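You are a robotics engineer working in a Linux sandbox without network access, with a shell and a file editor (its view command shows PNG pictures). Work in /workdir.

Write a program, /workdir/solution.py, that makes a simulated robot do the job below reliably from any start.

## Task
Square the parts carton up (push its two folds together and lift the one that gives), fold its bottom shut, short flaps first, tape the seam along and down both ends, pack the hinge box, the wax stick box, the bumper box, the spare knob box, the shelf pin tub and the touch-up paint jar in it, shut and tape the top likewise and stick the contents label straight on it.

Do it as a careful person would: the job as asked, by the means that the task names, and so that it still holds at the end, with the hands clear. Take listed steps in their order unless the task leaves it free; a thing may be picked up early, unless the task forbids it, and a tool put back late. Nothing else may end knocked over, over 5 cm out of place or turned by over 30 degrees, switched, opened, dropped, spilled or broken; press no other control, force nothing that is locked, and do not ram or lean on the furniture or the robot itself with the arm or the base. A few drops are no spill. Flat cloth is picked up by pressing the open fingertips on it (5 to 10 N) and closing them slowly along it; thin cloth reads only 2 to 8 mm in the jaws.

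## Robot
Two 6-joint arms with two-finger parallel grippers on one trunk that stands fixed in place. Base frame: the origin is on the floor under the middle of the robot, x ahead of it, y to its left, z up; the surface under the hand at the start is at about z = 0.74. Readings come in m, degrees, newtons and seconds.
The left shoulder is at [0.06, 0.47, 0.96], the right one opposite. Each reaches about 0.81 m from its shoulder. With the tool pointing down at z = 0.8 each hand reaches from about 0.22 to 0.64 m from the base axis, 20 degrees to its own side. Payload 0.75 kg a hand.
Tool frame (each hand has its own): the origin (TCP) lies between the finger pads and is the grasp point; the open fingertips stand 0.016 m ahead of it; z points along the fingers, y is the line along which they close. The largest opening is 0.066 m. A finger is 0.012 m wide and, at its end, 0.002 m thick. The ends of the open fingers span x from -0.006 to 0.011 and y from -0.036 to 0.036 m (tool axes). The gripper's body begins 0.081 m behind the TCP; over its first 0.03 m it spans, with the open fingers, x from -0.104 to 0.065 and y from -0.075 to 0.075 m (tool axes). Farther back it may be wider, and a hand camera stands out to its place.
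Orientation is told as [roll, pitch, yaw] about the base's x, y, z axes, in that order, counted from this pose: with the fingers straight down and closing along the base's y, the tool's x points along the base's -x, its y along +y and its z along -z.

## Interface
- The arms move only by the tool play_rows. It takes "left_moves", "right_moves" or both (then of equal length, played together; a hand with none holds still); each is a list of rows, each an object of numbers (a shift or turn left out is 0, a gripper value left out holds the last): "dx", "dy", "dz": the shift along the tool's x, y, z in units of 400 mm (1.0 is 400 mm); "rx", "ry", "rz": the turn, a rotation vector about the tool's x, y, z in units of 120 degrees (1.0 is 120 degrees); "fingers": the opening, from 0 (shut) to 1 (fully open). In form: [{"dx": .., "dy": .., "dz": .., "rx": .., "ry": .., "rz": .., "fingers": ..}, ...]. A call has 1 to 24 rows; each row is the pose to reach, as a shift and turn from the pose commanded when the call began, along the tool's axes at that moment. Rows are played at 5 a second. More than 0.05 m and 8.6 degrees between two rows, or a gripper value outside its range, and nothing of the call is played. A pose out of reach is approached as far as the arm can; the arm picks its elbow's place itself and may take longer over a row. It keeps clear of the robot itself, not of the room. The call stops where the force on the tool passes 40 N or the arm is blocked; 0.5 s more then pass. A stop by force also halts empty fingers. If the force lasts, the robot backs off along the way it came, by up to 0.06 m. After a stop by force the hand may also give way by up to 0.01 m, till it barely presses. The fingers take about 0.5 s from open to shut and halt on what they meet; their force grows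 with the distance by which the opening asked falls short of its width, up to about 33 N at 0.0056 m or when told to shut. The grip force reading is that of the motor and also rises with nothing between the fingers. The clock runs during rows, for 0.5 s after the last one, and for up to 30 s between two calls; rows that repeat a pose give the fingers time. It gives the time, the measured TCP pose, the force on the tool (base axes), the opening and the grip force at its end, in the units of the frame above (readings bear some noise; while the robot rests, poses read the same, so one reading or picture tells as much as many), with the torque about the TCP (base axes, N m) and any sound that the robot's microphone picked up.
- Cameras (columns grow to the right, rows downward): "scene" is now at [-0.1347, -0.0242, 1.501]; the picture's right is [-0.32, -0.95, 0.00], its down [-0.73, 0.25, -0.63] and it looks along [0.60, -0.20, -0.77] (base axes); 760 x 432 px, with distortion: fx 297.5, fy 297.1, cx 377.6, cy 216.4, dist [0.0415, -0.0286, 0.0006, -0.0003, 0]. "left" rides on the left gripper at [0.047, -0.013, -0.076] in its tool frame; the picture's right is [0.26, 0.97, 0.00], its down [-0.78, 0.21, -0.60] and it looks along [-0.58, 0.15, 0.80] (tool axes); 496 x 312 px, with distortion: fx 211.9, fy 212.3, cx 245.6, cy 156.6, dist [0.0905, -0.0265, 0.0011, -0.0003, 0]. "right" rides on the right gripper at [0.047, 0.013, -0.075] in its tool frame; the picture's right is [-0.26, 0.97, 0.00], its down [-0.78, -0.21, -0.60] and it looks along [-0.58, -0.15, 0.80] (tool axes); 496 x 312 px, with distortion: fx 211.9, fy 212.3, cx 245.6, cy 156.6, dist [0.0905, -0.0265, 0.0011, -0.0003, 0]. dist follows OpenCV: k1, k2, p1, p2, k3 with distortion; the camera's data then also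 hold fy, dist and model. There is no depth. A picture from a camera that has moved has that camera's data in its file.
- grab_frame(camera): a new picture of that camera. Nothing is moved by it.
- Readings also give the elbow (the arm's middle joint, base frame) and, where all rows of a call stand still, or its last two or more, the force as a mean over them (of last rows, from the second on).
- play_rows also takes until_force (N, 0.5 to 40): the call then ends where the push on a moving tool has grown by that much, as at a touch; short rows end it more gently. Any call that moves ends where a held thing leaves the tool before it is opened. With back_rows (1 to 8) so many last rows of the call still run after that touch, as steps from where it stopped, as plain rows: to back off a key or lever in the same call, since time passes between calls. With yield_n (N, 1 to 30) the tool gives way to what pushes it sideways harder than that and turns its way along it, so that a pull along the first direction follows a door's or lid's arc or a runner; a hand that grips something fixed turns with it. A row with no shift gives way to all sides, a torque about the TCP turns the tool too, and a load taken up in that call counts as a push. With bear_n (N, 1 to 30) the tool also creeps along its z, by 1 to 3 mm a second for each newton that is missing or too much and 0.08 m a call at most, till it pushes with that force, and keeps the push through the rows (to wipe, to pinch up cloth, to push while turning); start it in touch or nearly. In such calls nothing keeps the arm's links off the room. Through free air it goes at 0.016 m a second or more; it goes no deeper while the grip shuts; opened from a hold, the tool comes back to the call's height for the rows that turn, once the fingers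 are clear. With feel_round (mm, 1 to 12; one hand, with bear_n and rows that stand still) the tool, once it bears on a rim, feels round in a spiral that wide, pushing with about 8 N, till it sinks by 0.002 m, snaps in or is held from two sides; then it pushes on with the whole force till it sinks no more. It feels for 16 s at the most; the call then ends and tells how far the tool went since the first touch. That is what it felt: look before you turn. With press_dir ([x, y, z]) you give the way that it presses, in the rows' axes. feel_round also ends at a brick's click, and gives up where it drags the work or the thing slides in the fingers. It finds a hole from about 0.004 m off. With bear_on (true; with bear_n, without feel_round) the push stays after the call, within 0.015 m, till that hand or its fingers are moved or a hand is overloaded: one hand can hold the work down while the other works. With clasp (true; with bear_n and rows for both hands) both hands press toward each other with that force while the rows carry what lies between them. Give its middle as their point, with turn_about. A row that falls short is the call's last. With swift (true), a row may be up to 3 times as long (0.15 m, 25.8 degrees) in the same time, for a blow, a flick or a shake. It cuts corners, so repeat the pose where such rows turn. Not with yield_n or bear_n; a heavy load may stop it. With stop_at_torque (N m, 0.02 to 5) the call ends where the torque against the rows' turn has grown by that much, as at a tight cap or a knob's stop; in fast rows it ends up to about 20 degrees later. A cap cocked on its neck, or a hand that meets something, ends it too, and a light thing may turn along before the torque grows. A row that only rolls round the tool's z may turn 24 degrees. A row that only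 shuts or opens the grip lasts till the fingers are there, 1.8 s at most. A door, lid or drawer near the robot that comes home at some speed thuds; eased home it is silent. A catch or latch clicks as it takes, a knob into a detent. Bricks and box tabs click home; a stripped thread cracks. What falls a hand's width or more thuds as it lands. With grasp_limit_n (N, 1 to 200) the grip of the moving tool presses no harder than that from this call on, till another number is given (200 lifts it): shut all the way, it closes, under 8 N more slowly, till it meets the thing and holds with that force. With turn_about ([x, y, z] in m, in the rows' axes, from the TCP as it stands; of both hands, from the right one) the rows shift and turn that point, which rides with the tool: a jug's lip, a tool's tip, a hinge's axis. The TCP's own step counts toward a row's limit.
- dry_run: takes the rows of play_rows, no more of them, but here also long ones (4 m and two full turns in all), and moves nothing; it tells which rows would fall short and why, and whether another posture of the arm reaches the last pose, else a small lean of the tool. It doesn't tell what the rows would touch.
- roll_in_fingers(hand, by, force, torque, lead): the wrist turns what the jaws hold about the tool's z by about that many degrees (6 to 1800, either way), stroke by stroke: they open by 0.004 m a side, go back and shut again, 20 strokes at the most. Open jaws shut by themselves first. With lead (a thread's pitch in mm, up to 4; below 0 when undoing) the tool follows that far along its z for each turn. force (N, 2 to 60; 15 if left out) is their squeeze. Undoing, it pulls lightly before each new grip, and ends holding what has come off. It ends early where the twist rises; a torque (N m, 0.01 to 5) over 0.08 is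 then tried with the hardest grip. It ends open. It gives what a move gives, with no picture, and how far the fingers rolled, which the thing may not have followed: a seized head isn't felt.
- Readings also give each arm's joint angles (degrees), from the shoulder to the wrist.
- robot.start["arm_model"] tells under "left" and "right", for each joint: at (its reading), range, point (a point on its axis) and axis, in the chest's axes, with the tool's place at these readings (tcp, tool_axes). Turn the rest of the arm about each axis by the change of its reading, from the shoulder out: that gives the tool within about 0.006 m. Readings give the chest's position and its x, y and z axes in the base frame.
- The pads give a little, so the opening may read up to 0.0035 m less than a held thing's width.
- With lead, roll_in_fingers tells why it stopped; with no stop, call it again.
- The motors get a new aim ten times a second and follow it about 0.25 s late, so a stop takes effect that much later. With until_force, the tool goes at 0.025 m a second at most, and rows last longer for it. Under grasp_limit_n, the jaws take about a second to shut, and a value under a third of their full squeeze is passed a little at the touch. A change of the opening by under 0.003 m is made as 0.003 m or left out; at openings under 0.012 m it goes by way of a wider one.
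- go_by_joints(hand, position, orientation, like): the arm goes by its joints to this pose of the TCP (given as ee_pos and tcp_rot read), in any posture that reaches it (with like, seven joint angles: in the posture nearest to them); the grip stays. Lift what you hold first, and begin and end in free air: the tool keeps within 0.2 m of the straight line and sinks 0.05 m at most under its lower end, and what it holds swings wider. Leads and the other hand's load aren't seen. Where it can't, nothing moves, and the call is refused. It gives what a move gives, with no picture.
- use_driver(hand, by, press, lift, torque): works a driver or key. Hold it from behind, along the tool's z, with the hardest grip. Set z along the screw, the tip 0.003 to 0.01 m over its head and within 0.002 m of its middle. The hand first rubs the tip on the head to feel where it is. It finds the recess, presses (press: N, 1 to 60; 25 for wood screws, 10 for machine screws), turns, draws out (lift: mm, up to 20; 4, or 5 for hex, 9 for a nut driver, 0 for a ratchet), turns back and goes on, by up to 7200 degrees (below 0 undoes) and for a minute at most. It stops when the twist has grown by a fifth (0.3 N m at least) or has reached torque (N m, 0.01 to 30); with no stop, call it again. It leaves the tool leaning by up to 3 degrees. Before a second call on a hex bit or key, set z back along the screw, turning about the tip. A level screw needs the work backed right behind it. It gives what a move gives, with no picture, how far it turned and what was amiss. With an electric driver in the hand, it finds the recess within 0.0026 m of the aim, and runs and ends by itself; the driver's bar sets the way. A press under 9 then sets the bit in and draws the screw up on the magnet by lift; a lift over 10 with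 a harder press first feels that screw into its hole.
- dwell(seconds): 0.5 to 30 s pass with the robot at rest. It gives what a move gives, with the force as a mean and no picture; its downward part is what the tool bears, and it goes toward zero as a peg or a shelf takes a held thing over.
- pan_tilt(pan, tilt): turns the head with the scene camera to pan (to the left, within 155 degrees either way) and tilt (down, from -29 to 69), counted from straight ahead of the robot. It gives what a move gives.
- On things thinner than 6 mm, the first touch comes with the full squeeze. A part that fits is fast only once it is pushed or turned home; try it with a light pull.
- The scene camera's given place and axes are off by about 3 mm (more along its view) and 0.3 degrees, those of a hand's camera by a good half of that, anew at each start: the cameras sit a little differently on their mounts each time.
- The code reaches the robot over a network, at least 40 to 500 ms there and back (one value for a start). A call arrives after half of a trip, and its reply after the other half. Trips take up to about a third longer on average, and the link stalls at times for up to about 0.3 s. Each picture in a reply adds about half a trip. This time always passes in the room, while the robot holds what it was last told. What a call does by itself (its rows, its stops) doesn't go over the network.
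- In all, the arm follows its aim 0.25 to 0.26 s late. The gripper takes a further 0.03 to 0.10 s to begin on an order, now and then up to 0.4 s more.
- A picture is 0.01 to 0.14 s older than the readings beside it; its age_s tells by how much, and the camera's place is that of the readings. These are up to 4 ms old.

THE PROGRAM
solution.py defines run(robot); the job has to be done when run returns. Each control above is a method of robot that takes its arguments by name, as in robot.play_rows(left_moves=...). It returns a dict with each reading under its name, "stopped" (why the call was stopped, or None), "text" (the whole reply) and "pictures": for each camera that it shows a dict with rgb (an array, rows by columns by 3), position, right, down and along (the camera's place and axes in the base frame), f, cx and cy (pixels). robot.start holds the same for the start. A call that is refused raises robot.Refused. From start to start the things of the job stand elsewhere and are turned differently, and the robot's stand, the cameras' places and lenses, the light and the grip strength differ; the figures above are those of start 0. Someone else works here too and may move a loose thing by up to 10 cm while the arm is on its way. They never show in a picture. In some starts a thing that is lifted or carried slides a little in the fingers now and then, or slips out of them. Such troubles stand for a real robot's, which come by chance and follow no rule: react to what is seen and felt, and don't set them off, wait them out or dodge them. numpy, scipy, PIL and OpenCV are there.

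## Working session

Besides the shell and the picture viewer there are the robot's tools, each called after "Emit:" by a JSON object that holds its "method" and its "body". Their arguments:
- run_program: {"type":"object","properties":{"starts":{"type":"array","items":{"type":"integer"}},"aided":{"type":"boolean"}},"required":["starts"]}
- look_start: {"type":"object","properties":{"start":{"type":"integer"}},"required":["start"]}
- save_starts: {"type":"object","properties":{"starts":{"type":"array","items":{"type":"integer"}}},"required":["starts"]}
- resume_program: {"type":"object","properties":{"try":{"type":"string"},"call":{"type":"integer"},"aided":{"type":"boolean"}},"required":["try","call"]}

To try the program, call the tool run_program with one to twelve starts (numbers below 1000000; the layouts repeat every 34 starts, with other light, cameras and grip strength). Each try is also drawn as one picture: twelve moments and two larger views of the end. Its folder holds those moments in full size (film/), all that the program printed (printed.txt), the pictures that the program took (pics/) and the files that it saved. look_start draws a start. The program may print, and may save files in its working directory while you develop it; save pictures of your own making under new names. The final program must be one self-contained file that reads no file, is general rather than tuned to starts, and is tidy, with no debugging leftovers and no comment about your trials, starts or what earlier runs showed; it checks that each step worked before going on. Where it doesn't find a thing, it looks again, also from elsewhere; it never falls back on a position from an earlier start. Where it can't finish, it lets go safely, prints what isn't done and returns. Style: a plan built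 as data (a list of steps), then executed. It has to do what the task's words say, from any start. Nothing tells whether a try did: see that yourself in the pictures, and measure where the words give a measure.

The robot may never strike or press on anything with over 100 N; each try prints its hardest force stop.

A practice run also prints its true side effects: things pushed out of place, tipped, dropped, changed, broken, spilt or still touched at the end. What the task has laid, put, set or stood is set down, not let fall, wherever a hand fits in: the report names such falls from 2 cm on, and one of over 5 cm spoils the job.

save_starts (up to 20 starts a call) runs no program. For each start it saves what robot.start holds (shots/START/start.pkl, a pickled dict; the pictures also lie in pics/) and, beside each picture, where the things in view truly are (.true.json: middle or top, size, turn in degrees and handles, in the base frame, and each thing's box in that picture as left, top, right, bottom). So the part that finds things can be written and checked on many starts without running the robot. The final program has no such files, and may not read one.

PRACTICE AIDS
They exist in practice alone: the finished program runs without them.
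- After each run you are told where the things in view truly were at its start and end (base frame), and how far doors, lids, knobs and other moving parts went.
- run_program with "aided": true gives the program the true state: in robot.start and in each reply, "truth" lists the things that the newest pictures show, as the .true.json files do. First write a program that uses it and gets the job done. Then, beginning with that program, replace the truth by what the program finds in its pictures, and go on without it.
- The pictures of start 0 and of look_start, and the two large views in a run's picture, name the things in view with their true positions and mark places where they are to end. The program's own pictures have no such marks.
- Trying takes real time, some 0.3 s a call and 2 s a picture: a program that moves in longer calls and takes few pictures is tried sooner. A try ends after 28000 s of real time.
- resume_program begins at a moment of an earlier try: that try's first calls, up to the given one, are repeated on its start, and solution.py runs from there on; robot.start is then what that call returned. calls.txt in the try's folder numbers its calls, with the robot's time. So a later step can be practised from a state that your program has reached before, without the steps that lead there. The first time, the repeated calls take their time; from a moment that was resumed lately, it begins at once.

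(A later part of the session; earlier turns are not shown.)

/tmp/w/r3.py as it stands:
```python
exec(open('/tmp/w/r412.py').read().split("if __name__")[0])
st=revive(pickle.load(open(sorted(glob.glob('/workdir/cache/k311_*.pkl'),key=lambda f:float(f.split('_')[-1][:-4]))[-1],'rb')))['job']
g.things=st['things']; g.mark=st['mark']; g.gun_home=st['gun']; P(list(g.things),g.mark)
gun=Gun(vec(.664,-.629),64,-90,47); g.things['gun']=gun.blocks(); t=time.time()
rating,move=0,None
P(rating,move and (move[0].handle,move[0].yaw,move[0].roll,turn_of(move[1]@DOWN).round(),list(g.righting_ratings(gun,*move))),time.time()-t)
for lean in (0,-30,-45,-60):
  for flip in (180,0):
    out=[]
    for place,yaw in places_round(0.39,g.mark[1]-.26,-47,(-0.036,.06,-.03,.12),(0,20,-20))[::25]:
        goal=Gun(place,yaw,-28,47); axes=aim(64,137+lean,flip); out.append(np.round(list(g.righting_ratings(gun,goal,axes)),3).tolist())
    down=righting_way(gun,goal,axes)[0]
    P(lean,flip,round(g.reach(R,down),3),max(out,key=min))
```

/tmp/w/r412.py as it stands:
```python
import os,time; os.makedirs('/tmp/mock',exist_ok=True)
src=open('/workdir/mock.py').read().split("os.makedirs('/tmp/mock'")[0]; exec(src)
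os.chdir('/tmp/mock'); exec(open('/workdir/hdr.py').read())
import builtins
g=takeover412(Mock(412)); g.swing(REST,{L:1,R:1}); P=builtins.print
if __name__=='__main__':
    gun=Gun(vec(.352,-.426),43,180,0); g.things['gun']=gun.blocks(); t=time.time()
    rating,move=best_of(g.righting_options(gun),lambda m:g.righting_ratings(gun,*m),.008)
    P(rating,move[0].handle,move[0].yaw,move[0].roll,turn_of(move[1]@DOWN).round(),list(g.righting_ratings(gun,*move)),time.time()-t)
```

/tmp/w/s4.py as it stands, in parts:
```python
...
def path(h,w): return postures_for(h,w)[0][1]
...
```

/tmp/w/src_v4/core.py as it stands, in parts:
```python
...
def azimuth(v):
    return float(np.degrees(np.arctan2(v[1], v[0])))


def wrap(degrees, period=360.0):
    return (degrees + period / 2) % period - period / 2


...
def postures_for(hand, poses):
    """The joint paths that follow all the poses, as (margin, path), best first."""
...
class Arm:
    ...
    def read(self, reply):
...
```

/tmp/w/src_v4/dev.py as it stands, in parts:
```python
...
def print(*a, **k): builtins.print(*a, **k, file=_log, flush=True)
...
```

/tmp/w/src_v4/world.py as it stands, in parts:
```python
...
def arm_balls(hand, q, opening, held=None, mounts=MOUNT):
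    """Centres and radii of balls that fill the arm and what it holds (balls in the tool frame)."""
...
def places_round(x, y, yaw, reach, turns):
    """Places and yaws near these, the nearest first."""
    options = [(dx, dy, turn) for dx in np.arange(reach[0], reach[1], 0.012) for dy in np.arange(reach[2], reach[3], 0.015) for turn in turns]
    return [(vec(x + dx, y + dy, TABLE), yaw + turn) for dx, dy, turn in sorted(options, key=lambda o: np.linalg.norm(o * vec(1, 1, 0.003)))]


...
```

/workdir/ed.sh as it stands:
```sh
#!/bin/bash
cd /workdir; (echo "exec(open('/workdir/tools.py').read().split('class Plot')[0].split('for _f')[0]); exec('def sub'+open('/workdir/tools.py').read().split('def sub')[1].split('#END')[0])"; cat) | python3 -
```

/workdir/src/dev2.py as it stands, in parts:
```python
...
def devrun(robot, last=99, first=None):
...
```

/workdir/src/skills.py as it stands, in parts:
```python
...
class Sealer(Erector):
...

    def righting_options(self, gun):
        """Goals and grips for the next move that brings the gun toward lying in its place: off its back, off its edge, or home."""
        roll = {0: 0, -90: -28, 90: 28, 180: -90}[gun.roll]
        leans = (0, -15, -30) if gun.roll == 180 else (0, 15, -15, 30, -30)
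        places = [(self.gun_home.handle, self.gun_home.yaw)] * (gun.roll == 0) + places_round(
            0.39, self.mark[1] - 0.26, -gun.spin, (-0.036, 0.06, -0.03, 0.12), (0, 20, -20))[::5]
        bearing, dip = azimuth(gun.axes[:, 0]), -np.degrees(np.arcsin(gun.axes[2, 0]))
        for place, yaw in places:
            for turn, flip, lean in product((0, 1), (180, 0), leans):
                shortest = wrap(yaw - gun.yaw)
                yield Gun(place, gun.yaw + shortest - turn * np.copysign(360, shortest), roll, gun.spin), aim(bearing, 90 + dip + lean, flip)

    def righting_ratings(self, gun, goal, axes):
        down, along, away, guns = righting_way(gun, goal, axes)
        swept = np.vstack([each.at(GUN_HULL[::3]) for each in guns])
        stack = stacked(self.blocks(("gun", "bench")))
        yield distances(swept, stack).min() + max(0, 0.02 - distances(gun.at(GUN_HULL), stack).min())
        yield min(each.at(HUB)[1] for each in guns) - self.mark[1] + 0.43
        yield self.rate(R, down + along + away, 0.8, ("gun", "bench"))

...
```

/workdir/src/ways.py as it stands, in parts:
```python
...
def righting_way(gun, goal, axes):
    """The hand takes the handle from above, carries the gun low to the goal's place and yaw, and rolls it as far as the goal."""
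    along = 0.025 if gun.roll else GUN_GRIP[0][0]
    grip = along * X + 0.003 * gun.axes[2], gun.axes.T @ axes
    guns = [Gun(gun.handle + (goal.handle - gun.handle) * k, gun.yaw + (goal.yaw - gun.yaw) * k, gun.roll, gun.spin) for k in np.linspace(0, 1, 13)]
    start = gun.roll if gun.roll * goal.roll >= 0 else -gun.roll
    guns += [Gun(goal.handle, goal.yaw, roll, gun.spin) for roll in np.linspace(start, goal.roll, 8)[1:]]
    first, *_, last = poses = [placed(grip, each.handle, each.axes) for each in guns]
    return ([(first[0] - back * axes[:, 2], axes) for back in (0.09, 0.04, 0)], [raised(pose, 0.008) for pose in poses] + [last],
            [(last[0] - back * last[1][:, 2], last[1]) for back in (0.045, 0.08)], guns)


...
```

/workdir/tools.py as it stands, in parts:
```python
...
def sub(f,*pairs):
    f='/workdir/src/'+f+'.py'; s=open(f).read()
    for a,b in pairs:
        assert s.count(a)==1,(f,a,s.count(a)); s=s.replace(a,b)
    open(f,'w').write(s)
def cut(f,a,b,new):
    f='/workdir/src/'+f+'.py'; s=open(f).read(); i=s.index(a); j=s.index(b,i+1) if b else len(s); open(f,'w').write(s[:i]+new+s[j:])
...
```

```bash
cd /workdir; python3 - <<'E'
exec(open('tools.py').read().split('#END')[0])
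cut('skills','    def righting_options','    def righting_ratings','''    def righting_options(self, gun):
        """Goals and grips for the next move that brings the gun toward lying in its place: off its back, off its edge, or home."""
        roll = {0: 0, -90: -28, 90: 28, 180: -90}[gun.roll]
        places = [(self.gun_home.handle, self.gun_home.yaw)] * (gun.roll == 0) + places_round(
            0.39, self.mark[1] - 0.26, -gun.spin, (-0.036, 0.06, -0.03, 0.12), (0, 20, -20))[::5]
        bearing, dip = azimuth(gun.axes[:, 0]), -np.degrees(np.arcsin(gun.axes[2, 0]))
        leans = (0, -15, -30) if gun.roll == 180 else (0, 15, -15, 30, -30)
        grips = [aim(bearing, 90 + dip + lean, flip) for flip in (180, 0) for lean in leans]
        grips += [gun.axes @ aim(0, 90, flip) for flip in (180, 0) if dip > 30]
        for (place, yaw), turn, axes in product(places, (0, 1), grips):
            shortest = wrap(yaw - gun.yaw)
            yield Gun(place, gun.yaw + shortest - turn * np.copysign(360, shortest), roll, gun.spin), axes

''')
sub('ways',('The hand takes the handle from above, carries','The hand takes the handle with these axes, carries'))
E
sed -i '/^for lean in/,$d' /tmp/w/r3.py; sed -i 's/^rating,move=0,None/rating,move=best_of(g.righting_options(gun),lambda m:g.righting_ratings(gun,*m),.008)/' /tmp/w/r3.py; cat >> /tmp/w/r3.py <<'E'
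down,along,away,_=righting_way(gun,*move); margin,path=postures_for(R,down+along+away)[0]
P(margin,[round(float((B[0][:,2]-B[1]).min()-TABLE),3) for B in (arm_balls(R,q,.066) for q in path[::4])], down[0], along[-1])
E
python3 /tmp/w/r3.py; grep -n "KEEP\|LET GO" runs/120_start311/log.txt | tail -4; sed -n 345,362p runs/120_start311/calls.txt | tr '\n' ';'
```

```text
['robot', 'bench', 'next work place', 'card', 'feeder', 'label', 'gun', 'carton', 'hinge box', 'touch-up paint jar', 'wax stick box', 'shelf pin tub', 'spare knob box', 'bumper box'] [ 0.4811 -0.344   0.74  ]
0.010338332113281957 (array([ 0.378 , -0.619 ,  0.8433]), np.float64(-47.0), -28, array([-101.,  -15.,   84.]), [np.float64(0.02877114666148292), np.float64(0.1228213789994122), 0.010338332113281957]) 0.5069983005523682
6.892221408854637 [0.065, 0.065, 0.073, 0.073, 0.073, 0.073, 0.073, 0.073, 0.101, 0.124, 0.102, 0.073, 0.143] (array([ 0.5906, -0.5742,  0.8909]), array([[-0.299 , -0.3206,  0.8988],
       [-0.613 , -0.6573, -0.4384],
       [ 0.7314, -0.682 , -0.    ]])) (array([ 0.3995, -0.6223,  0.8361]), array([[-0.9374, -0.0584, -0.3433],
       [ 0.0584,  0.9456, -0.3202],
       [ 0.3433, -0.3202, -0.8829]]))
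105:KEEP 8 square the carton up time 458.6 n 259
122:KEEP 9 stand the carton bottom up time 511.1 n 286
151:KEEP 10 fold the bottom shut, short flaps first time 588.2 n 324
176:LET GO True 0.0 [ 0.536  -0.5721  0.8823]
345 629.4 s grab_frame;346 633.0 s play_rows;347 634.9 s play_rows;348 636.1 s play_rows;349 637.7 s play_rows;350 639.8 s dwell;351 643.2 s play_rows;352 644.6 s go_by_joints;353 648.6 s play_rows;354 650.2 s pan_tilt;355 651.3 s dwell;356 651.3 s grab_frame;357 655.8 s pan_tilt;358 656.9 s dwell;359 656.9 s grab_frame;360 659.9 s play_rows;361 661.0 s dwell;362 661.1 s grab_frame;
```

```bash
cd /workdir; ls; cat solution.py | tail -60; diff -r src /tmp/w/src_v4 | head -200
```

```text
ana1.py
ana2.py
ana3.py
ana4.py
build.py
cache
crop.py
ed.sh
final.py
hdr.py
lint.py
lr.sh
mock.py
mont.py
pics
runs
sh.sh
shots
sm.py
solution.py
src
start0
tools.py
tri.sh
for _f in ('core','world','cam','calib','vision','carton','things','finding','ways','skills','plan','dev','dev2'): exec(compile(open(f'/workdir/src/{_f}.py').read(),_f,'exec'))
STATE = dict(armed=False, done=False)
def run(robot):
    i = (start_id(None) - 311) % 12
    outbound = i % 2 == 0
    share = ((0.0, 0.2, 0.4, 0.55, 0.7, 0.85) if outbound else (0.0, 0.1, 0.25, 0.4, 0.6, 0.85))[i // 2]
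    follow, take, back = Rig.follow, Sealer.take_gun, Sealer.return_gun
    def cut_short(self, paths, fingers=None, start=None, pushes=None):
        if not STATE['armed'] or R not in paths: return follow(self, paths, fingers, start, pushes)
        STATE.update(armed=False, done=True); n = max(1, int(share * len(paths[R])))
        follow(self, {h: p[:n] for h, p in paths.items()}, fingers, start, pushes and {h: p[:n] for h, p in pushes.items()})
        print('LET GO', outbound, share, self.pose(R)[0]); self.let_go(R); self.grip(R, 0.9); self.call('dwell', seconds=1.5)
        raise Slipped('practice: the gun was let go')
    def take_gun(self):
        take(self); STATE['armed'] = outbound and not STATE['done']
    def return_gun(self):
        STATE['armed'] = not outbound and not STATE['done']; back(self)
    Rig.follow, Sealer.take_gun, Sealer.return_gun = cut_short, take_gun, return_gun
    devrun(robot, last=13)
diff -r src/dev2.py /tmp/w/src_v4/dev2.py
101,108d100
< def takeover412(robot):
<     st = pickle.load(open('/workdir/cache/st412.pkl', 'rb')); MOUNT.update(NOMINAL)
<     g = Job(robot); g.n = 0; g.fresh = {}; g.use_calibration(st['fit'])
<     g.clutter = Clutter.__new__(Clutter); g.clutter.__dict__.update(st['clutter']); g.things['card'] = [st['card']]
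<     g.feeder = Feeder.__new__(Feeder); g.feeder.__dict__.update(st['feeder']); g.things.update(feeder=g.feeder.blocks(), label=g.feeder.label_blocks())
<     g.gun = g.gun_home = Gun(*st['gun']); g.packed = list(BERTHS); g.lost = set(); g.taped = UPRIGHT
<     g.note_carton(Carton(vec(.3791, -.138, 0), -68.05, UPRIGHT, (90, 90)))
<     return g
diff -r src/finding.py /tmp/w/src_v4/finding.py
134,140c134,135
< def gun_outlines(roll=0):
<     """Points of the parts that show when the gun is rolled so far, and a function that gives their edges in a view."""
<     if roll == 180:
<         parts = [("white", GUN_PLATE), ("red", np.minimum(GUN_HANDLE, (GUN_PLATE[0, 0], 1, 1)))]
<     else:
<         parts = [("orange", GUN_ROLL) if roll else ("red", ring(HUB, 0.0353)), ("red", GUN_HANDLE)]
<     ends = np.cumsum([0] + [len(points) for _, points in parts])
---
> def gun_edges(view, points):
>     return [("red", outline(view, points[:18]) + outline(view, points[18:], 18))]
142,143d136
<     def edges(view, points):
<         return [(tint, outline(view, points[first:last], first)) for (tint, _), first, last in zip(parts, ends, ends[1:])]
145c138,139
<     return np.vstack([points for _, points in parts]), edges
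---
> def fallen_gun_edges(view, points):
>     return [("orange", outline(view, points[:36])), ("red", outline(view, points[36:], 36))]
152c146
<     points, edges = gun_outlines(gun.roll)
---
>     points, edges = (np.vstack([GUN_ROLL, GUN_RED[18:]]), fallen_gun_edges) if gun.roll else (GUN_RED, gun_edges)
161a156,157
>     x, _ = match(view.top_view(view.tint("red"), xs, ys, GUN_LEVEL), xs, ys, bar, np.vstack([bar + 0.035 * Y, bar - 0.035 * Y]), range(0, 180, 6))
>     ray = vec(*x[:2], GUN_LEVEL) - view.p
163,169c159,162
<     def guesses(rest):
<         level = Gun(low, 0, *rest).handle[2]
<         x, _ = match(view.top_view(view.tint("red"), xs, ys, level), xs, ys, bar, np.vstack([bar + 0.035 * Y, bar - 0.035 * Y]), range(0, 180, 6))
<         ray = vec(*x[:2], level) - view.p
<         for yaw, shift in product(range(-180, 180, 8), (-0.02, 0.005, 0.03)):
<             gun = Gun(x, yaw, *rest)
<             yield Gun(view.p + ray * (gun.at(shift * X)[2] - view.p[2]) / ray[2] - shift * gun.axes[:, 0], yaw, *rest)
---
>     def guess(rest, yaw, shift):
>         gun = Gun(x, yaw, *rest)
>         handle = view.p + ray * (gun.at(shift * X)[2] - view.p[2]) / ray[2] - shift * gun.axes[:, 0]
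>         return Gun(handle, yaw, *rest)
172,173c165
<         head = ("white", (GUN_PLATE + GUN_PLATE.mean(0)) / 2) if gun.roll == 180 else ("orange", ring(HUB * [1, 1, 0], 0.045))
<         parts = ("red", 1.1 * bar + 0.005 * X, 1), (*head, 0.6), ("red", 0.2 * bar - 0.078 * X, -0.5)
---
>         parts = ("red", 1.1 * bar + 0.005 * X, 1), ("orange", ring(HUB * [1, 1, 0], 0.045), 0.6), ("red", 0.2 * bar - 0.078 * X, -0.5)
176c168,169
<     return [gun for rest in GUN_RESTS for gun in sorted(guesses(rest), key=suits)[-3:]]
---
>     return [gun for rest in GUN_RESTS
>             for gun in sorted((guess(rest, *way) for way in product(range(-180, 180, 8), (-0.02, 0.005, 0.03))), key=suits)[-3:]]
diff -r src/skills.py /tmp/w/src_v4/skills.py
573c573
<         (p, axes), share = fit_grip(*gun_outlines(), self.gun_grip, self.pose(R), views, (0.012, 0.006, 0.003))
---
>         (p, axes), share = fit_grip(GUN_RED, gun_edges, self.gun_grip, self.pose(R), views, (0.012, 0.006, 0.003))
604c604
<             if share > (0.85 if gun.roll == 0 else 1) or len(views) > 1 and share > 0.6:
---
>             if share > (0.85 if gun.roll == 0 else 1) or len(views) > 1 and share > 0.65:
607,608c607,608
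<                 x, y = np.clip(gun.at(HUB)[:2], (0.42, -0.55), (0.56, -0.1)) if len(views) == 1 else (0.42, y)
<                 views[1:] = [self.view_from(R, vec(x - 0.06, y - 0.06, 1.13), vec(x, y, TABLE))]
---
>                 y = np.clip(gun.at(HUB)[1], -0.55, -0.1) if len(views) == 1 else y
>                 views[1:] = [self.view_from(R, vec(0.36, y - 0.06, 1.13), vec(0.42, y, TABLE))]
613c613
<         roll = {0: 0, -90: -28, 90: 28, 180: -90}[gun.roll]
---
>         rolls = {0: [0], -90: [-28], 90: [28], 180: [-105, 105]}[gun.roll]
616,622c616,620
<         bearing, dip = azimuth(gun.axes[:, 0]), -np.degrees(np.arcsin(gun.axes[2, 0]))
<         leans = (0, -15, -30) if gun.roll == 180 else (0, 15, -15, 30, -30)
<         grips = [aim(bearing, 90 + dip + lean, flip) for flip in (180, 0) for lean in leans]
<         grips += [gun.axes @ aim(0, 90, flip) for flip in (180, 0) if dip > 30]
<         for (place, yaw), turn, axes in product(places, (0, 1), grips):
<             shortest = wrap(yaw - gun.yaw)
<             yield Gun(place, gun.yaw + shortest - turn * np.copysign(360, shortest), roll, gun.spin), axes
---
>         dip = -np.degrees(np.arcsin(gun.axes[2, 0]))
>         for place, yaw in places:
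>             for turn, roll, flip, lean in product((0, 1), rolls, (180, 0), (0, 15, -15, 30, -30)):
>                 shortest = wrap(yaw - gun.yaw)
>                 yield Gun(place, gun.yaw + shortest - turn * np.copysign(360, shortest), roll, gun.spin), aim(gun.yaw, 90 + dip + lean, flip)
diff -r src/things.py /tmp/w/src_v4/things.py
93c93
< GUN_HANDLE = np.vstack([corners(block((0.0075, 0, 0), (0.1245, *size))) for size in ((0.018, 0.027), (0.011, 0.034))])
---
> GUN_RED = np.vstack([ring(HUB, 0.0353)] + [corners(block((0.0075, 0, 0), (0.1245, *size))) for size in ((0.018, 0.027), (0.011, 0.034))])
95,96c95
< GUN_PLATE = np.array([(x, y, -0.029) for x, y in ((0.054, 0.041), (0.054, -0.015), (0.237, -0.036), (0.244, -0.028), (0.16, 0.041))])
< GUN_HULL = np.vstack([GUN_ROLL * [1, 1, 0.029 / 0.024], GUN_HANDLE, corners(block(ROLLER, (0.025, 0.025, 0.05)))])
---
> GUN_HULL = np.vstack([GUN_ROLL * [1, 1, 0.029 / 0.024], GUN_RED[18:], corners(block(ROLLER, (0.025, 0.025, 0.05)))])
110c109
< GUN_RESTS = (0, 0), (-90, -21), (-90, 47), (90, 7), (180, 47)
---
> GUN_RESTS = (0, 0), (-90, -21), (-90, 47), (90, 7), (180, 0)
diff -r src/ways.py /tmp/w/src_v4/ways.py
163,165c163,164
<     """The hand takes the handle with these axes, carries the gun low to the goal's place and yaw, and rolls it as far as the goal."""
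<     along = 0.025 if gun.roll else GUN_GRIP[0][0]
<     grip = along * X + 0.003 * gun.axes[2], gun.axes.T @ axes
---
>     """The hand takes the handle from above, carries the gun low to the goal's place and yaw, and rolls it as far as the goal."""
>     grip = GUN_GRIP[0] * X + 0.003 * gun.axes[2], gun.axes.T @ axes
```

Emit:
{"method": "resume_program", "body": {"try": "120_start311", "call": 324, "aided": true}}

```text
start 311: the program ran to its end; ended at 936 s after 169 calls; force stops 0; side effects: none; picture: runs/121_start311/film.png
truly, at the start (base frame, m): parts carton middle [0.435, -0.283, 0.742], turned -98.0 degrees; hinge box middle [0.349, 0.115, 0.76], turned 85.0 degrees; parts carton inside top [0.391, -0.276, 0.828], turned -98.0 degrees; wax stick box middle [0.358, -0.03, 0.751], turned 105.0 degrees; bumper box middle [0.633, 0.078, 0.75], turned 10.0 degrees; spare knob box middle [0.427, -0.01, 0.76], turned 77.0 degrees; shelf pin tub middle [0.508, 0.094, 0.757], turned 37.0 degrees; touch-up paint jar middle [0.442, 0.076, 0.761], turned 1.0 degrees; contents label middle [0.52, -0.04, 0.815], turned -107.0 degrees; parts carton back wall middle [0.411, -0.451, 0.752], turned to 178.0 degrees (shut 90.0, open 0.0); parts carton back top flap middle [0.504, -0.464, 0.752], turned to 0.0 degrees (shut 90.0, open 0.0); parts carton front top flap middle [0.528, -0.296, 0.742], turned to 0.0 degrees (shut 90.0, open 0.0); parts carton left wall middle [0.44, -0.248, 0.749], turned to 2.0 degrees (shut 90.0, open 0.0); parts carton back bottom flap middle [0.318, -0.438, 0.752], turned to 0.0 degrees (shut 90.0, open 0.0); parts carton left top flap middle [0.529, -0.261, 0.749], turned to 0.0 degrees (shut 90.0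, open 0.0); label feeder middle [0.545, -0.047, 0.777], turned -107.0 degrees
truly, at the end (base frame, m): parts carton middle [0.29, -0.182, 0.876], turned -60.0 degrees; parts carton inside top [0.365, -0.139, 0.921], turned -60.0 degrees; contents label middle [0.52, -0.04, 0.815], turned -107.0 degrees
truly, parts that move: parts carton back wall turns from 90 (shut) to 0 (open) degrees: 178 at the start, 45 to 178 on the way, 90.1 at the end; parts carton back top flap turns from 90 (shut) to 0 (open) degrees: 0 at the start, -0.6 to 1.5 on the way, 0.2 at the end; parts carton front top flap turns from 90 (shut) to 0 (open) degrees: 0 at the start, -0.2 to 1.4 on the way, 0.8 at the end; parts carton left wall turns from 90 (shut) to 0 (open) degrees: 2 at the start, 2 to 135 on the way, 89.9 at the end; parts carton back bottom flap turns from 90 (shut) to 0 (open) degrees: 0 at the start, 0 to 90.3 on the way, 90.3 at the end; parts carton left top flap turns from 90 (shut) to 0 (open) degrees: 0 at the start, 0 to 0 on the way, 0 at the end; parts carton left bottom flap turns from 90 (shut) to 0 (open) degrees: 0 at the start, 0 to 139 on the way, 90 at the end; parts carton front bottom flap turns from 90 (shut) to 0 (open) degrees: 0 at the start, 0 to 90.3 on the way, 90.2 at the end
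```

```bash
cd /workdir; grep -n -i -E "LET GO|right|fallen|slip|not done|gun" runs/121_start311/log.txt | head -40; tail -5 runs/121_start311/printed.txt
```

```text
4:#333 see tape gun  [0.82 1.  ]
7:#337 see tape gun [3. 2.] -2 [0.85 0.98]
10:#339 see tape gun [-1. -0.] -1 [0.58]
14:#341 gun r p[ 0.537 -0.67   0.771] e[-2. -1. -1.] dq[-0.3  0.1  0.   0.4 -0.3 -0.3] F[ 4. -2. -0.] o0.0463
15:  gun 0.0228 25.5
24:LET GO True 0.0 [ 0.5335 -0.5733  0.8803]
25:Trouble: practice: the gun was let go
32:  fallen [(-90, -21, 50, 0.87), (-90, -21, 50, 0.87), (-90, -21, 50, 0.85), (0, 0, 44, 0.72), (90, 7, 58, 0.57), (0, 0, 18, 0.55), (0, 0, 19, 0.55)] [ 0.5723 -0.7122  0.7727]
33:#358 see tape gun  [0.87]
34:  fallen [(-90, -21, 50, 0.8), (-90, -21, 51, 0.79), (-90, -21, 51, 0.79), (-90, -21, 52, 0.76), (-90, -21, 51, 0.73), (-90, -21, 48, 0.69), (90, 7, 56, 0.5)] [ 0.5697 -0.7137  0.7727]
35:#361 see tape gun [-0.  1.] -1 [0.8]
39:  fallen [(-90, -21, 50, 0.85), (-90, -21, 50, 0.85), (-90, -21, 50, 0.85), (0, 0, 44, 0.7), (90, 7, 58, 0.59), (90, 7, 32, 0.57), (180, 47, -106, 0.56)] [ 0.5722 -0.7122  0.7727]
40:#370 see tape gun  [0.85]
41:  fallen [(-90, -21, 52, 0.79), (-90, -21, 51, 0.79), (-90, -21, 52, 0.79), (-90, -21, 51, 0.78), (-90, -21, 51, 0.77), (90, 7, 58, 0.53), (-90, -21, 50, 0.5)] [ 0.572  -0.7157  0.7727]
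42:#373 see tape gun [ 2. -1.] 1 [0.79]
44:  righting [ 0.39   -0.604   0.7809] 21.0 -28 [  23.   11. -126.]
45:  gun 0.0338
47:  fallen [(0, 0, 13, 1.0), (0, 0, 13, 1.0), (0, 0, 13, 1.0), (-90, -21, 35, 0.88), (-90, -21, 35, 0.88), (-90, -21, 35, 0.85), (90, 7, 20, 0.6)] [ 0.396  -0.6424  0.769 ]
48:#385 see tape gun [2. 2.] -1 [1.]
50:  righting [ 0.4834 -0.6693  0.769 ] 0.046269239052406874 0 [   0.    0. -167.]
51:  gun 0.0216
53:  fallen [(0, 0, 2, 0.97), (0, 0, 2, 0.97), (0, 0, 2, 0.97), (-90, -21, 22, 0.74), (-90, -21, 23, 0.71), (-90, -21, 23, 0.71), (90, 7, 13, 0.59)] [ 0.4881 -0.6779  0.769 ]
54:#397 see tape gun  [0.98]
55:#398 see tape gun  [0.83 0.98]
58:#403 see tape gun [2. 2.] -2 [0.82 0.98]
61:#405 see tape gun [-1. -1.] -1 [0.64]
65:#407 gun r p[ 0.538 -0.678  0.773] e[-1. -1.  1.] dq[-0.1 -0.2  0.2 -0.1 -0.1  0.1] F[-3.  1. -0.] o0.0461
66:  gun 0.023 25.0
80:  gun grip [0.0527 0.     0.0082] [ 0.   1.9 -0. ] 0.73
96:  gun grip [0.0548 0.     0.0061] [ 0.  -2.5 -0. ] 0.65
114:  gun grip [0.0525 0.     0.0086] [-0.   1.6 -0. ] 0.45
125:== 12 put the tape gun back t=917 real 322
126:  fallen [(0, 0, 2, 0.97), (0, 0, 2, 0.97), (0, 0, 2, 0.97), (-90, -21, 22, 0.76), (-90, -21, 22, 0.74), (-90, -21, 23, 0.73), (90, 7, 10, 0.61)] [ 0.4847 -0.6816  0.769 ]
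127:#486 see tape gun  [0.98]
128:KEEP 12 put the tape gun back time 923.9 n 486
```

View /workdir/runs/121_start311/film.png

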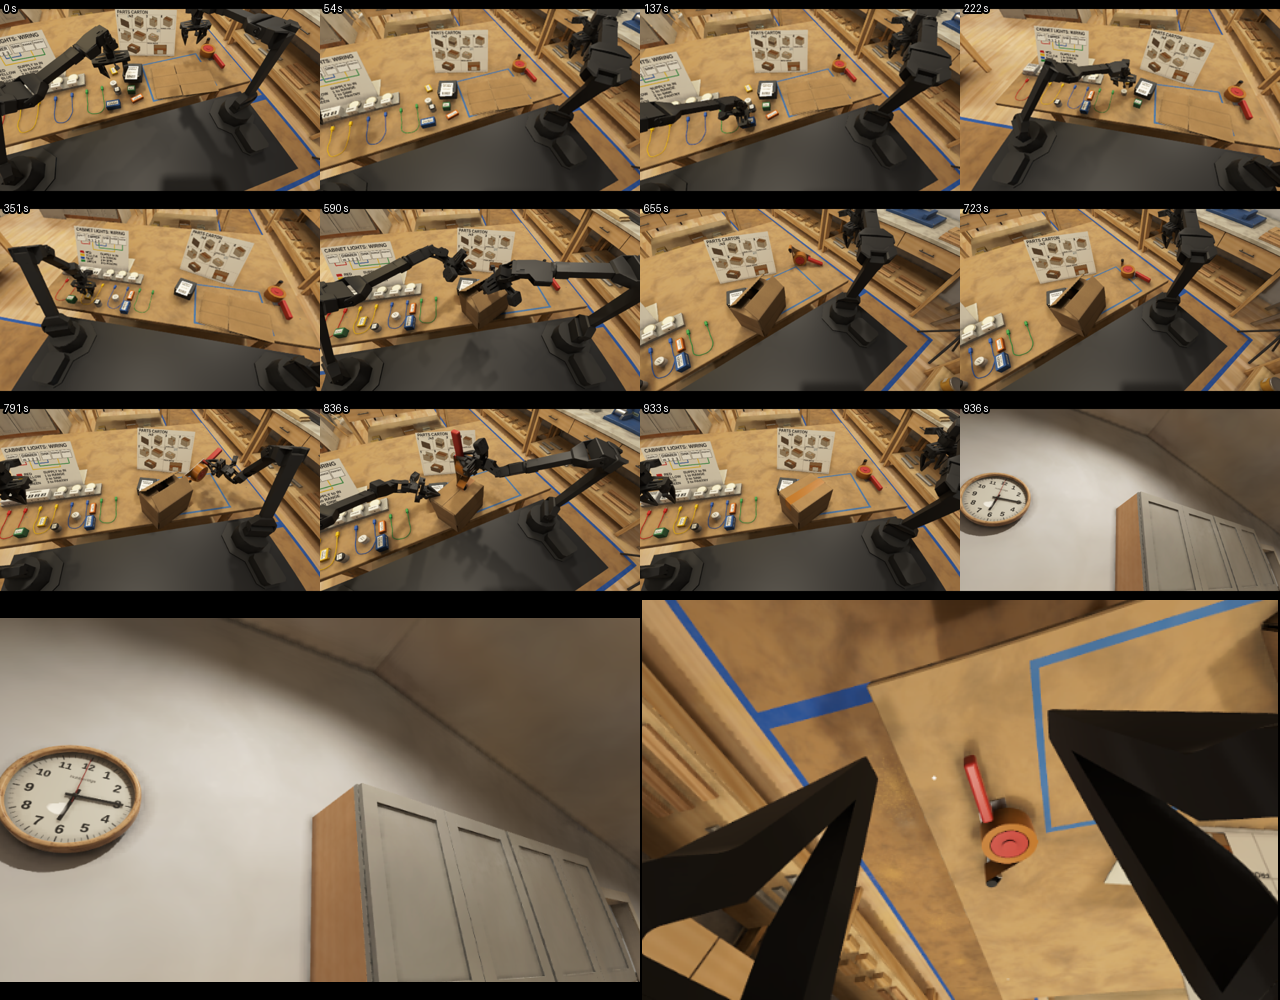

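```bash
cd /workdir; cat hdr.py - > solution.py <<'E'
def run(robot): devrun(robot)
E
python3 lint.py 2>&1 | tail -5; (T=400 timeout 200 python3 mock.py 170 686.5 2>&1 | tail -4) ; python3 build.py; wc final.py; grep -n -E "DEV|show\(|pickle|open\(|truth|workdir|print\(" final.py; python3 -c "import ast;ast.parse(open('final.py').read())"; diff /tmp/w/final_v4.py final.py | grep -c '^[<>]'; awk '{ if (length($0)>m) m=length($0) } END {print m}' final.py; python3 -m pyflakes final.py 2>&1 | head
```

```text
no attribute sum return errors(x), {camera: sum(g.sum() > 12 for g, shot in zip(good, shots) if s
lint done
   !! call 684 gap 148 margin 3
   !! call 686 gap 144 margin 4
   !! call 752 gap 131 margin 3
mock ok
look 4 shape to the pictures. PLAN, at the end, lists the steps; each one looks before it acts and checks what it has done.
look 2003         """Pick an item up; choose(item) gives the item as it is to be gripped, and the grip.
2816 lines 136857 bytes
  2816  17009 136857 final.py
2586:            print("Looking into the carton, as", trouble)
2767:            print("Trouble:", trouble if isinstance(trouble, Trouble) else repr(trouble))
2816:    print("Not done: " + "; ".join(dict.fromkeys(step.what for step in left)) if left else "The carton is packed, taped and labelled.")
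69
148
python3.13: No module named pyflakes
```

```bash
cd /workdir; cp final.py solution.py; cp final.py /tmp/w/final_v5.py; rm -rf /tmp/w/src_v5; cp -r src /tmp/w/src_v5; diff /tmp/w/final_v4.py final.py; python3 - <<'E'
import importlib.util
s=importlib.util.spec_from_file_location('s','/workdir/solution.py'); m=importlib.util.module_from_spec(s); s.loader.exec_module(m); print(m.run, len(m.PLAN))
E
```

```text
1284c1284
< GUN_RED = np.vstack([ring(HUB, 0.0353)] + [corners(block((0.0075, 0, 0), (0.1245, *size))) for size in ((0.018, 0.027), (0.011, 0.034))])
---
> GUN_HANDLE = np.vstack([corners(block((0.0075, 0, 0), (0.1245, *size))) for size in ((0.018, 0.027), (0.011, 0.034))])
1286c1286,1287
< GUN_HULL = np.vstack([GUN_ROLL * [1, 1, 0.029 / 0.024], GUN_RED[18:], corners(block(ROLLER, (0.025, 0.025, 0.05)))])
---
> GUN_PLATE = np.array([(x, y, -0.029) for x, y in ((0.054, 0.041), (0.054, -0.015), (0.237, -0.036), (0.244, -0.028), (0.16, 0.041))])
> GUN_HULL = np.vstack([GUN_ROLL * [1, 1, 0.029 / 0.024], GUN_HANDLE, corners(block(ROLLER, (0.025, 0.025, 0.05)))])
1300c1301
< GUN_RESTS = (0, 0), (-90, -21), (-90, 47), (90, 7), (180, 0)
---
> GUN_RESTS = (0, 0), (-90, -21), (-90, 47), (90, 7), (180, 47)
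1452,1453c1453,1459
< def gun_edges(view, points):
<     return [("red", outline(view, points[:18]) + outline(view, points[18:], 18))]
---
> def gun_outlines(roll=0):
>     """Points of the parts that show when the gun is rolled so far, and a function that gives their edges in a view."""
>     if roll == 180:
>         parts = [("white", GUN_PLATE), ("red", np.minimum(GUN_HANDLE, (GUN_PLATE[0, 0], 1, 1)))]
>     else:
>         parts = [("orange", GUN_ROLL) if roll else ("red", ring(HUB, 0.0353)), ("red", GUN_HANDLE)]
>     ends = np.cumsum([0] + [len(points) for _, points in parts])
1454a1461,1462
>     def edges(view, points):
>         return [(tint, outline(view, points[first:last], first)) for (tint, _), first, last in zip(parts, ends, ends[1:])]
1456,1457c1464
< def fallen_gun_edges(view, points):
<     return [("orange", outline(view, points[:36])), ("red", outline(view, points[36:], 36))]
---
>     return np.vstack([points for _, points in parts]), edges
1464c1471
<     points, edges = (np.vstack([GUN_ROLL, GUN_RED[18:]]), fallen_gun_edges) if gun.roll else (GUN_RED, gun_edges)
---
>     points, edges = gun_outlines(gun.roll)
1474,1475d1480
<     x, _ = match(view.top_view(view.tint("red"), xs, ys, GUN_LEVEL), xs, ys, bar, np.vstack([bar + 0.035 * Y, bar - 0.035 * Y]), range(0, 180, 6))
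<     ray = vec(*x[:2], GUN_LEVEL) - view.p
1477,1480c1482,1488
<     def guess(rest, yaw, shift):
<         gun = Gun(x, yaw, *rest)
<         handle = view.p + ray * (gun.at(shift * X)[2] - view.p[2]) / ray[2] - shift * gun.axes[:, 0]
<         return Gun(handle, yaw, *rest)
---
>     def guesses(rest):
>         level = Gun(low, 0, *rest).handle[2]
>         x, _ = match(view.top_view(view.tint("red"), xs, ys, level), xs, ys, bar, np.vstack([bar + 0.035 * Y, bar - 0.035 * Y]), range(0, 180, 6))
>         ray = vec(*x[:2], level) - view.p
>         for yaw, shift in product(range(-180, 180, 8), (-0.02, 0.005, 0.03)):
>             gun = Gun(x, yaw, *rest)
>             yield Gun(view.p + ray * (gun.at(shift * X)[2] - view.p[2]) / ray[2] - shift * gun.axes[:, 0], yaw, *rest)
1483c1491,1492
<         parts = ("red", 1.1 * bar + 0.005 * X, 1), ("orange", ring(HUB * [1, 1, 0], 0.045), 0.6), ("red", 0.2 * bar - 0.078 * X, -0.5)
---
>         head = ("white", (GUN_PLATE + GUN_PLATE.mean(0)) / 2) if gun.roll == 180 else ("orange", ring(HUB * [1, 1, 0], 0.045))
>         parts = ("red", 1.1 * bar + 0.005 * X, 1), (*head, 0.6), ("red", 0.2 * bar - 0.078 * X, -0.5)
1486,1487c1495
<     return [gun for rest in GUN_RESTS
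<             for gun in sorted((guess(rest, *way) for way in product(range(-180, 180, 8), (-0.02, 0.005, 0.03))), key=suits)[-3:]]
---
>     return [gun for rest in GUN_RESTS for gun in sorted(guesses(rest), key=suits)[-3:]]
1769,1770c1777,1779
<     """The hand takes the handle from above, carries the gun low to the goal's place and yaw, and rolls it as far as the goal."""
<     grip = GUN_GRIP[0] * X + 0.003 * gun.axes[2], gun.axes.T @ axes
---
>     """The hand takes the handle with these axes, carries the gun low to the goal's place and yaw, and rolls it as far as the goal."""
>     along = 0.025 if gun.roll else GUN_GRIP[0][0]
>     grip = along * X + 0.003 * gun.axes[2], gun.axes.T @ axes
2388c2397
<         (p, axes), share = fit_grip(GUN_RED, gun_edges, self.gun_grip, self.pose(R), views, (0.012, 0.006, 0.003))
---
>         (p, axes), share = fit_grip(*gun_outlines(), self.gun_grip, self.pose(R), views, (0.012, 0.006, 0.003))
2417c2426
<             if share > (0.85 if gun.roll == 0 else 1) or len(views) > 1 and share > 0.65:
---
>             if share > (0.85 if gun.roll == 0 else 1) or len(views) > 1 and share > 0.6:
2420,2421c2429,2430
<                 y = np.clip(gun.at(HUB)[1], -0.55, -0.1) if len(views) == 1 else y
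<                 views[1:] = [self.view_from(R, vec(0.36, y - 0.06, 1.13), vec(0.42, y, TABLE))]
---
>                 x, y = np.clip(gun.at(HUB)[:2], (0.42, -0.55), (0.56, -0.1)) if len(views) == 1 else (0.42, y)
>                 views[1:] = [self.view_from(R, vec(x - 0.06, y - 0.06, 1.13), vec(x, y, TABLE))]
2426c2435
<         rolls = {0: [0], -90: [-28], 90: [28], 180: [-105, 105]}[gun.roll]
---
>         roll = {0: 0, -90: -28, 90: 28, 180: -90}[gun.roll]
2429,2433c2438,2444
<         dip = -np.degrees(np.arcsin(gun.axes[2, 0]))
<         for place, yaw in places:
<             for turn, roll, flip, lean in product((0, 1), rolls, (180, 0), (0, 15, -15, 30, -30)):
<                 shortest = wrap(yaw - gun.yaw)
<                 yield Gun(place, gun.yaw + shortest - turn * np.copysign(360, shortest), roll, gun.spin), aim(gun.yaw, 90 + dip + lean, flip)
---
>         bearing, dip = azimuth(gun.axes[:, 0]), -np.degrees(np.arcsin(gun.axes[2, 0]))
>         leans = (0, -15, -30) if gun.roll == 180 else (0, 15, -15, 30, -30)
>         grips = [aim(bearing, 90 + dip + lean, flip) for flip in (180, 0) for lean in leans]
>         grips += [gun.axes @ aim(0, 90, flip) for flip in (180, 0) if dip > 30]
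>         for (place, yaw), turn, axes in product(places, (0, 1), grips):
>             shortest = wrap(yaw - gun.yaw)
>             yield Gun(place, gun.yaw + shortest - turn * np.copysign(360, shortest), roll, gun.spin), axes
<function run at 0x7fa697850720> 25
```

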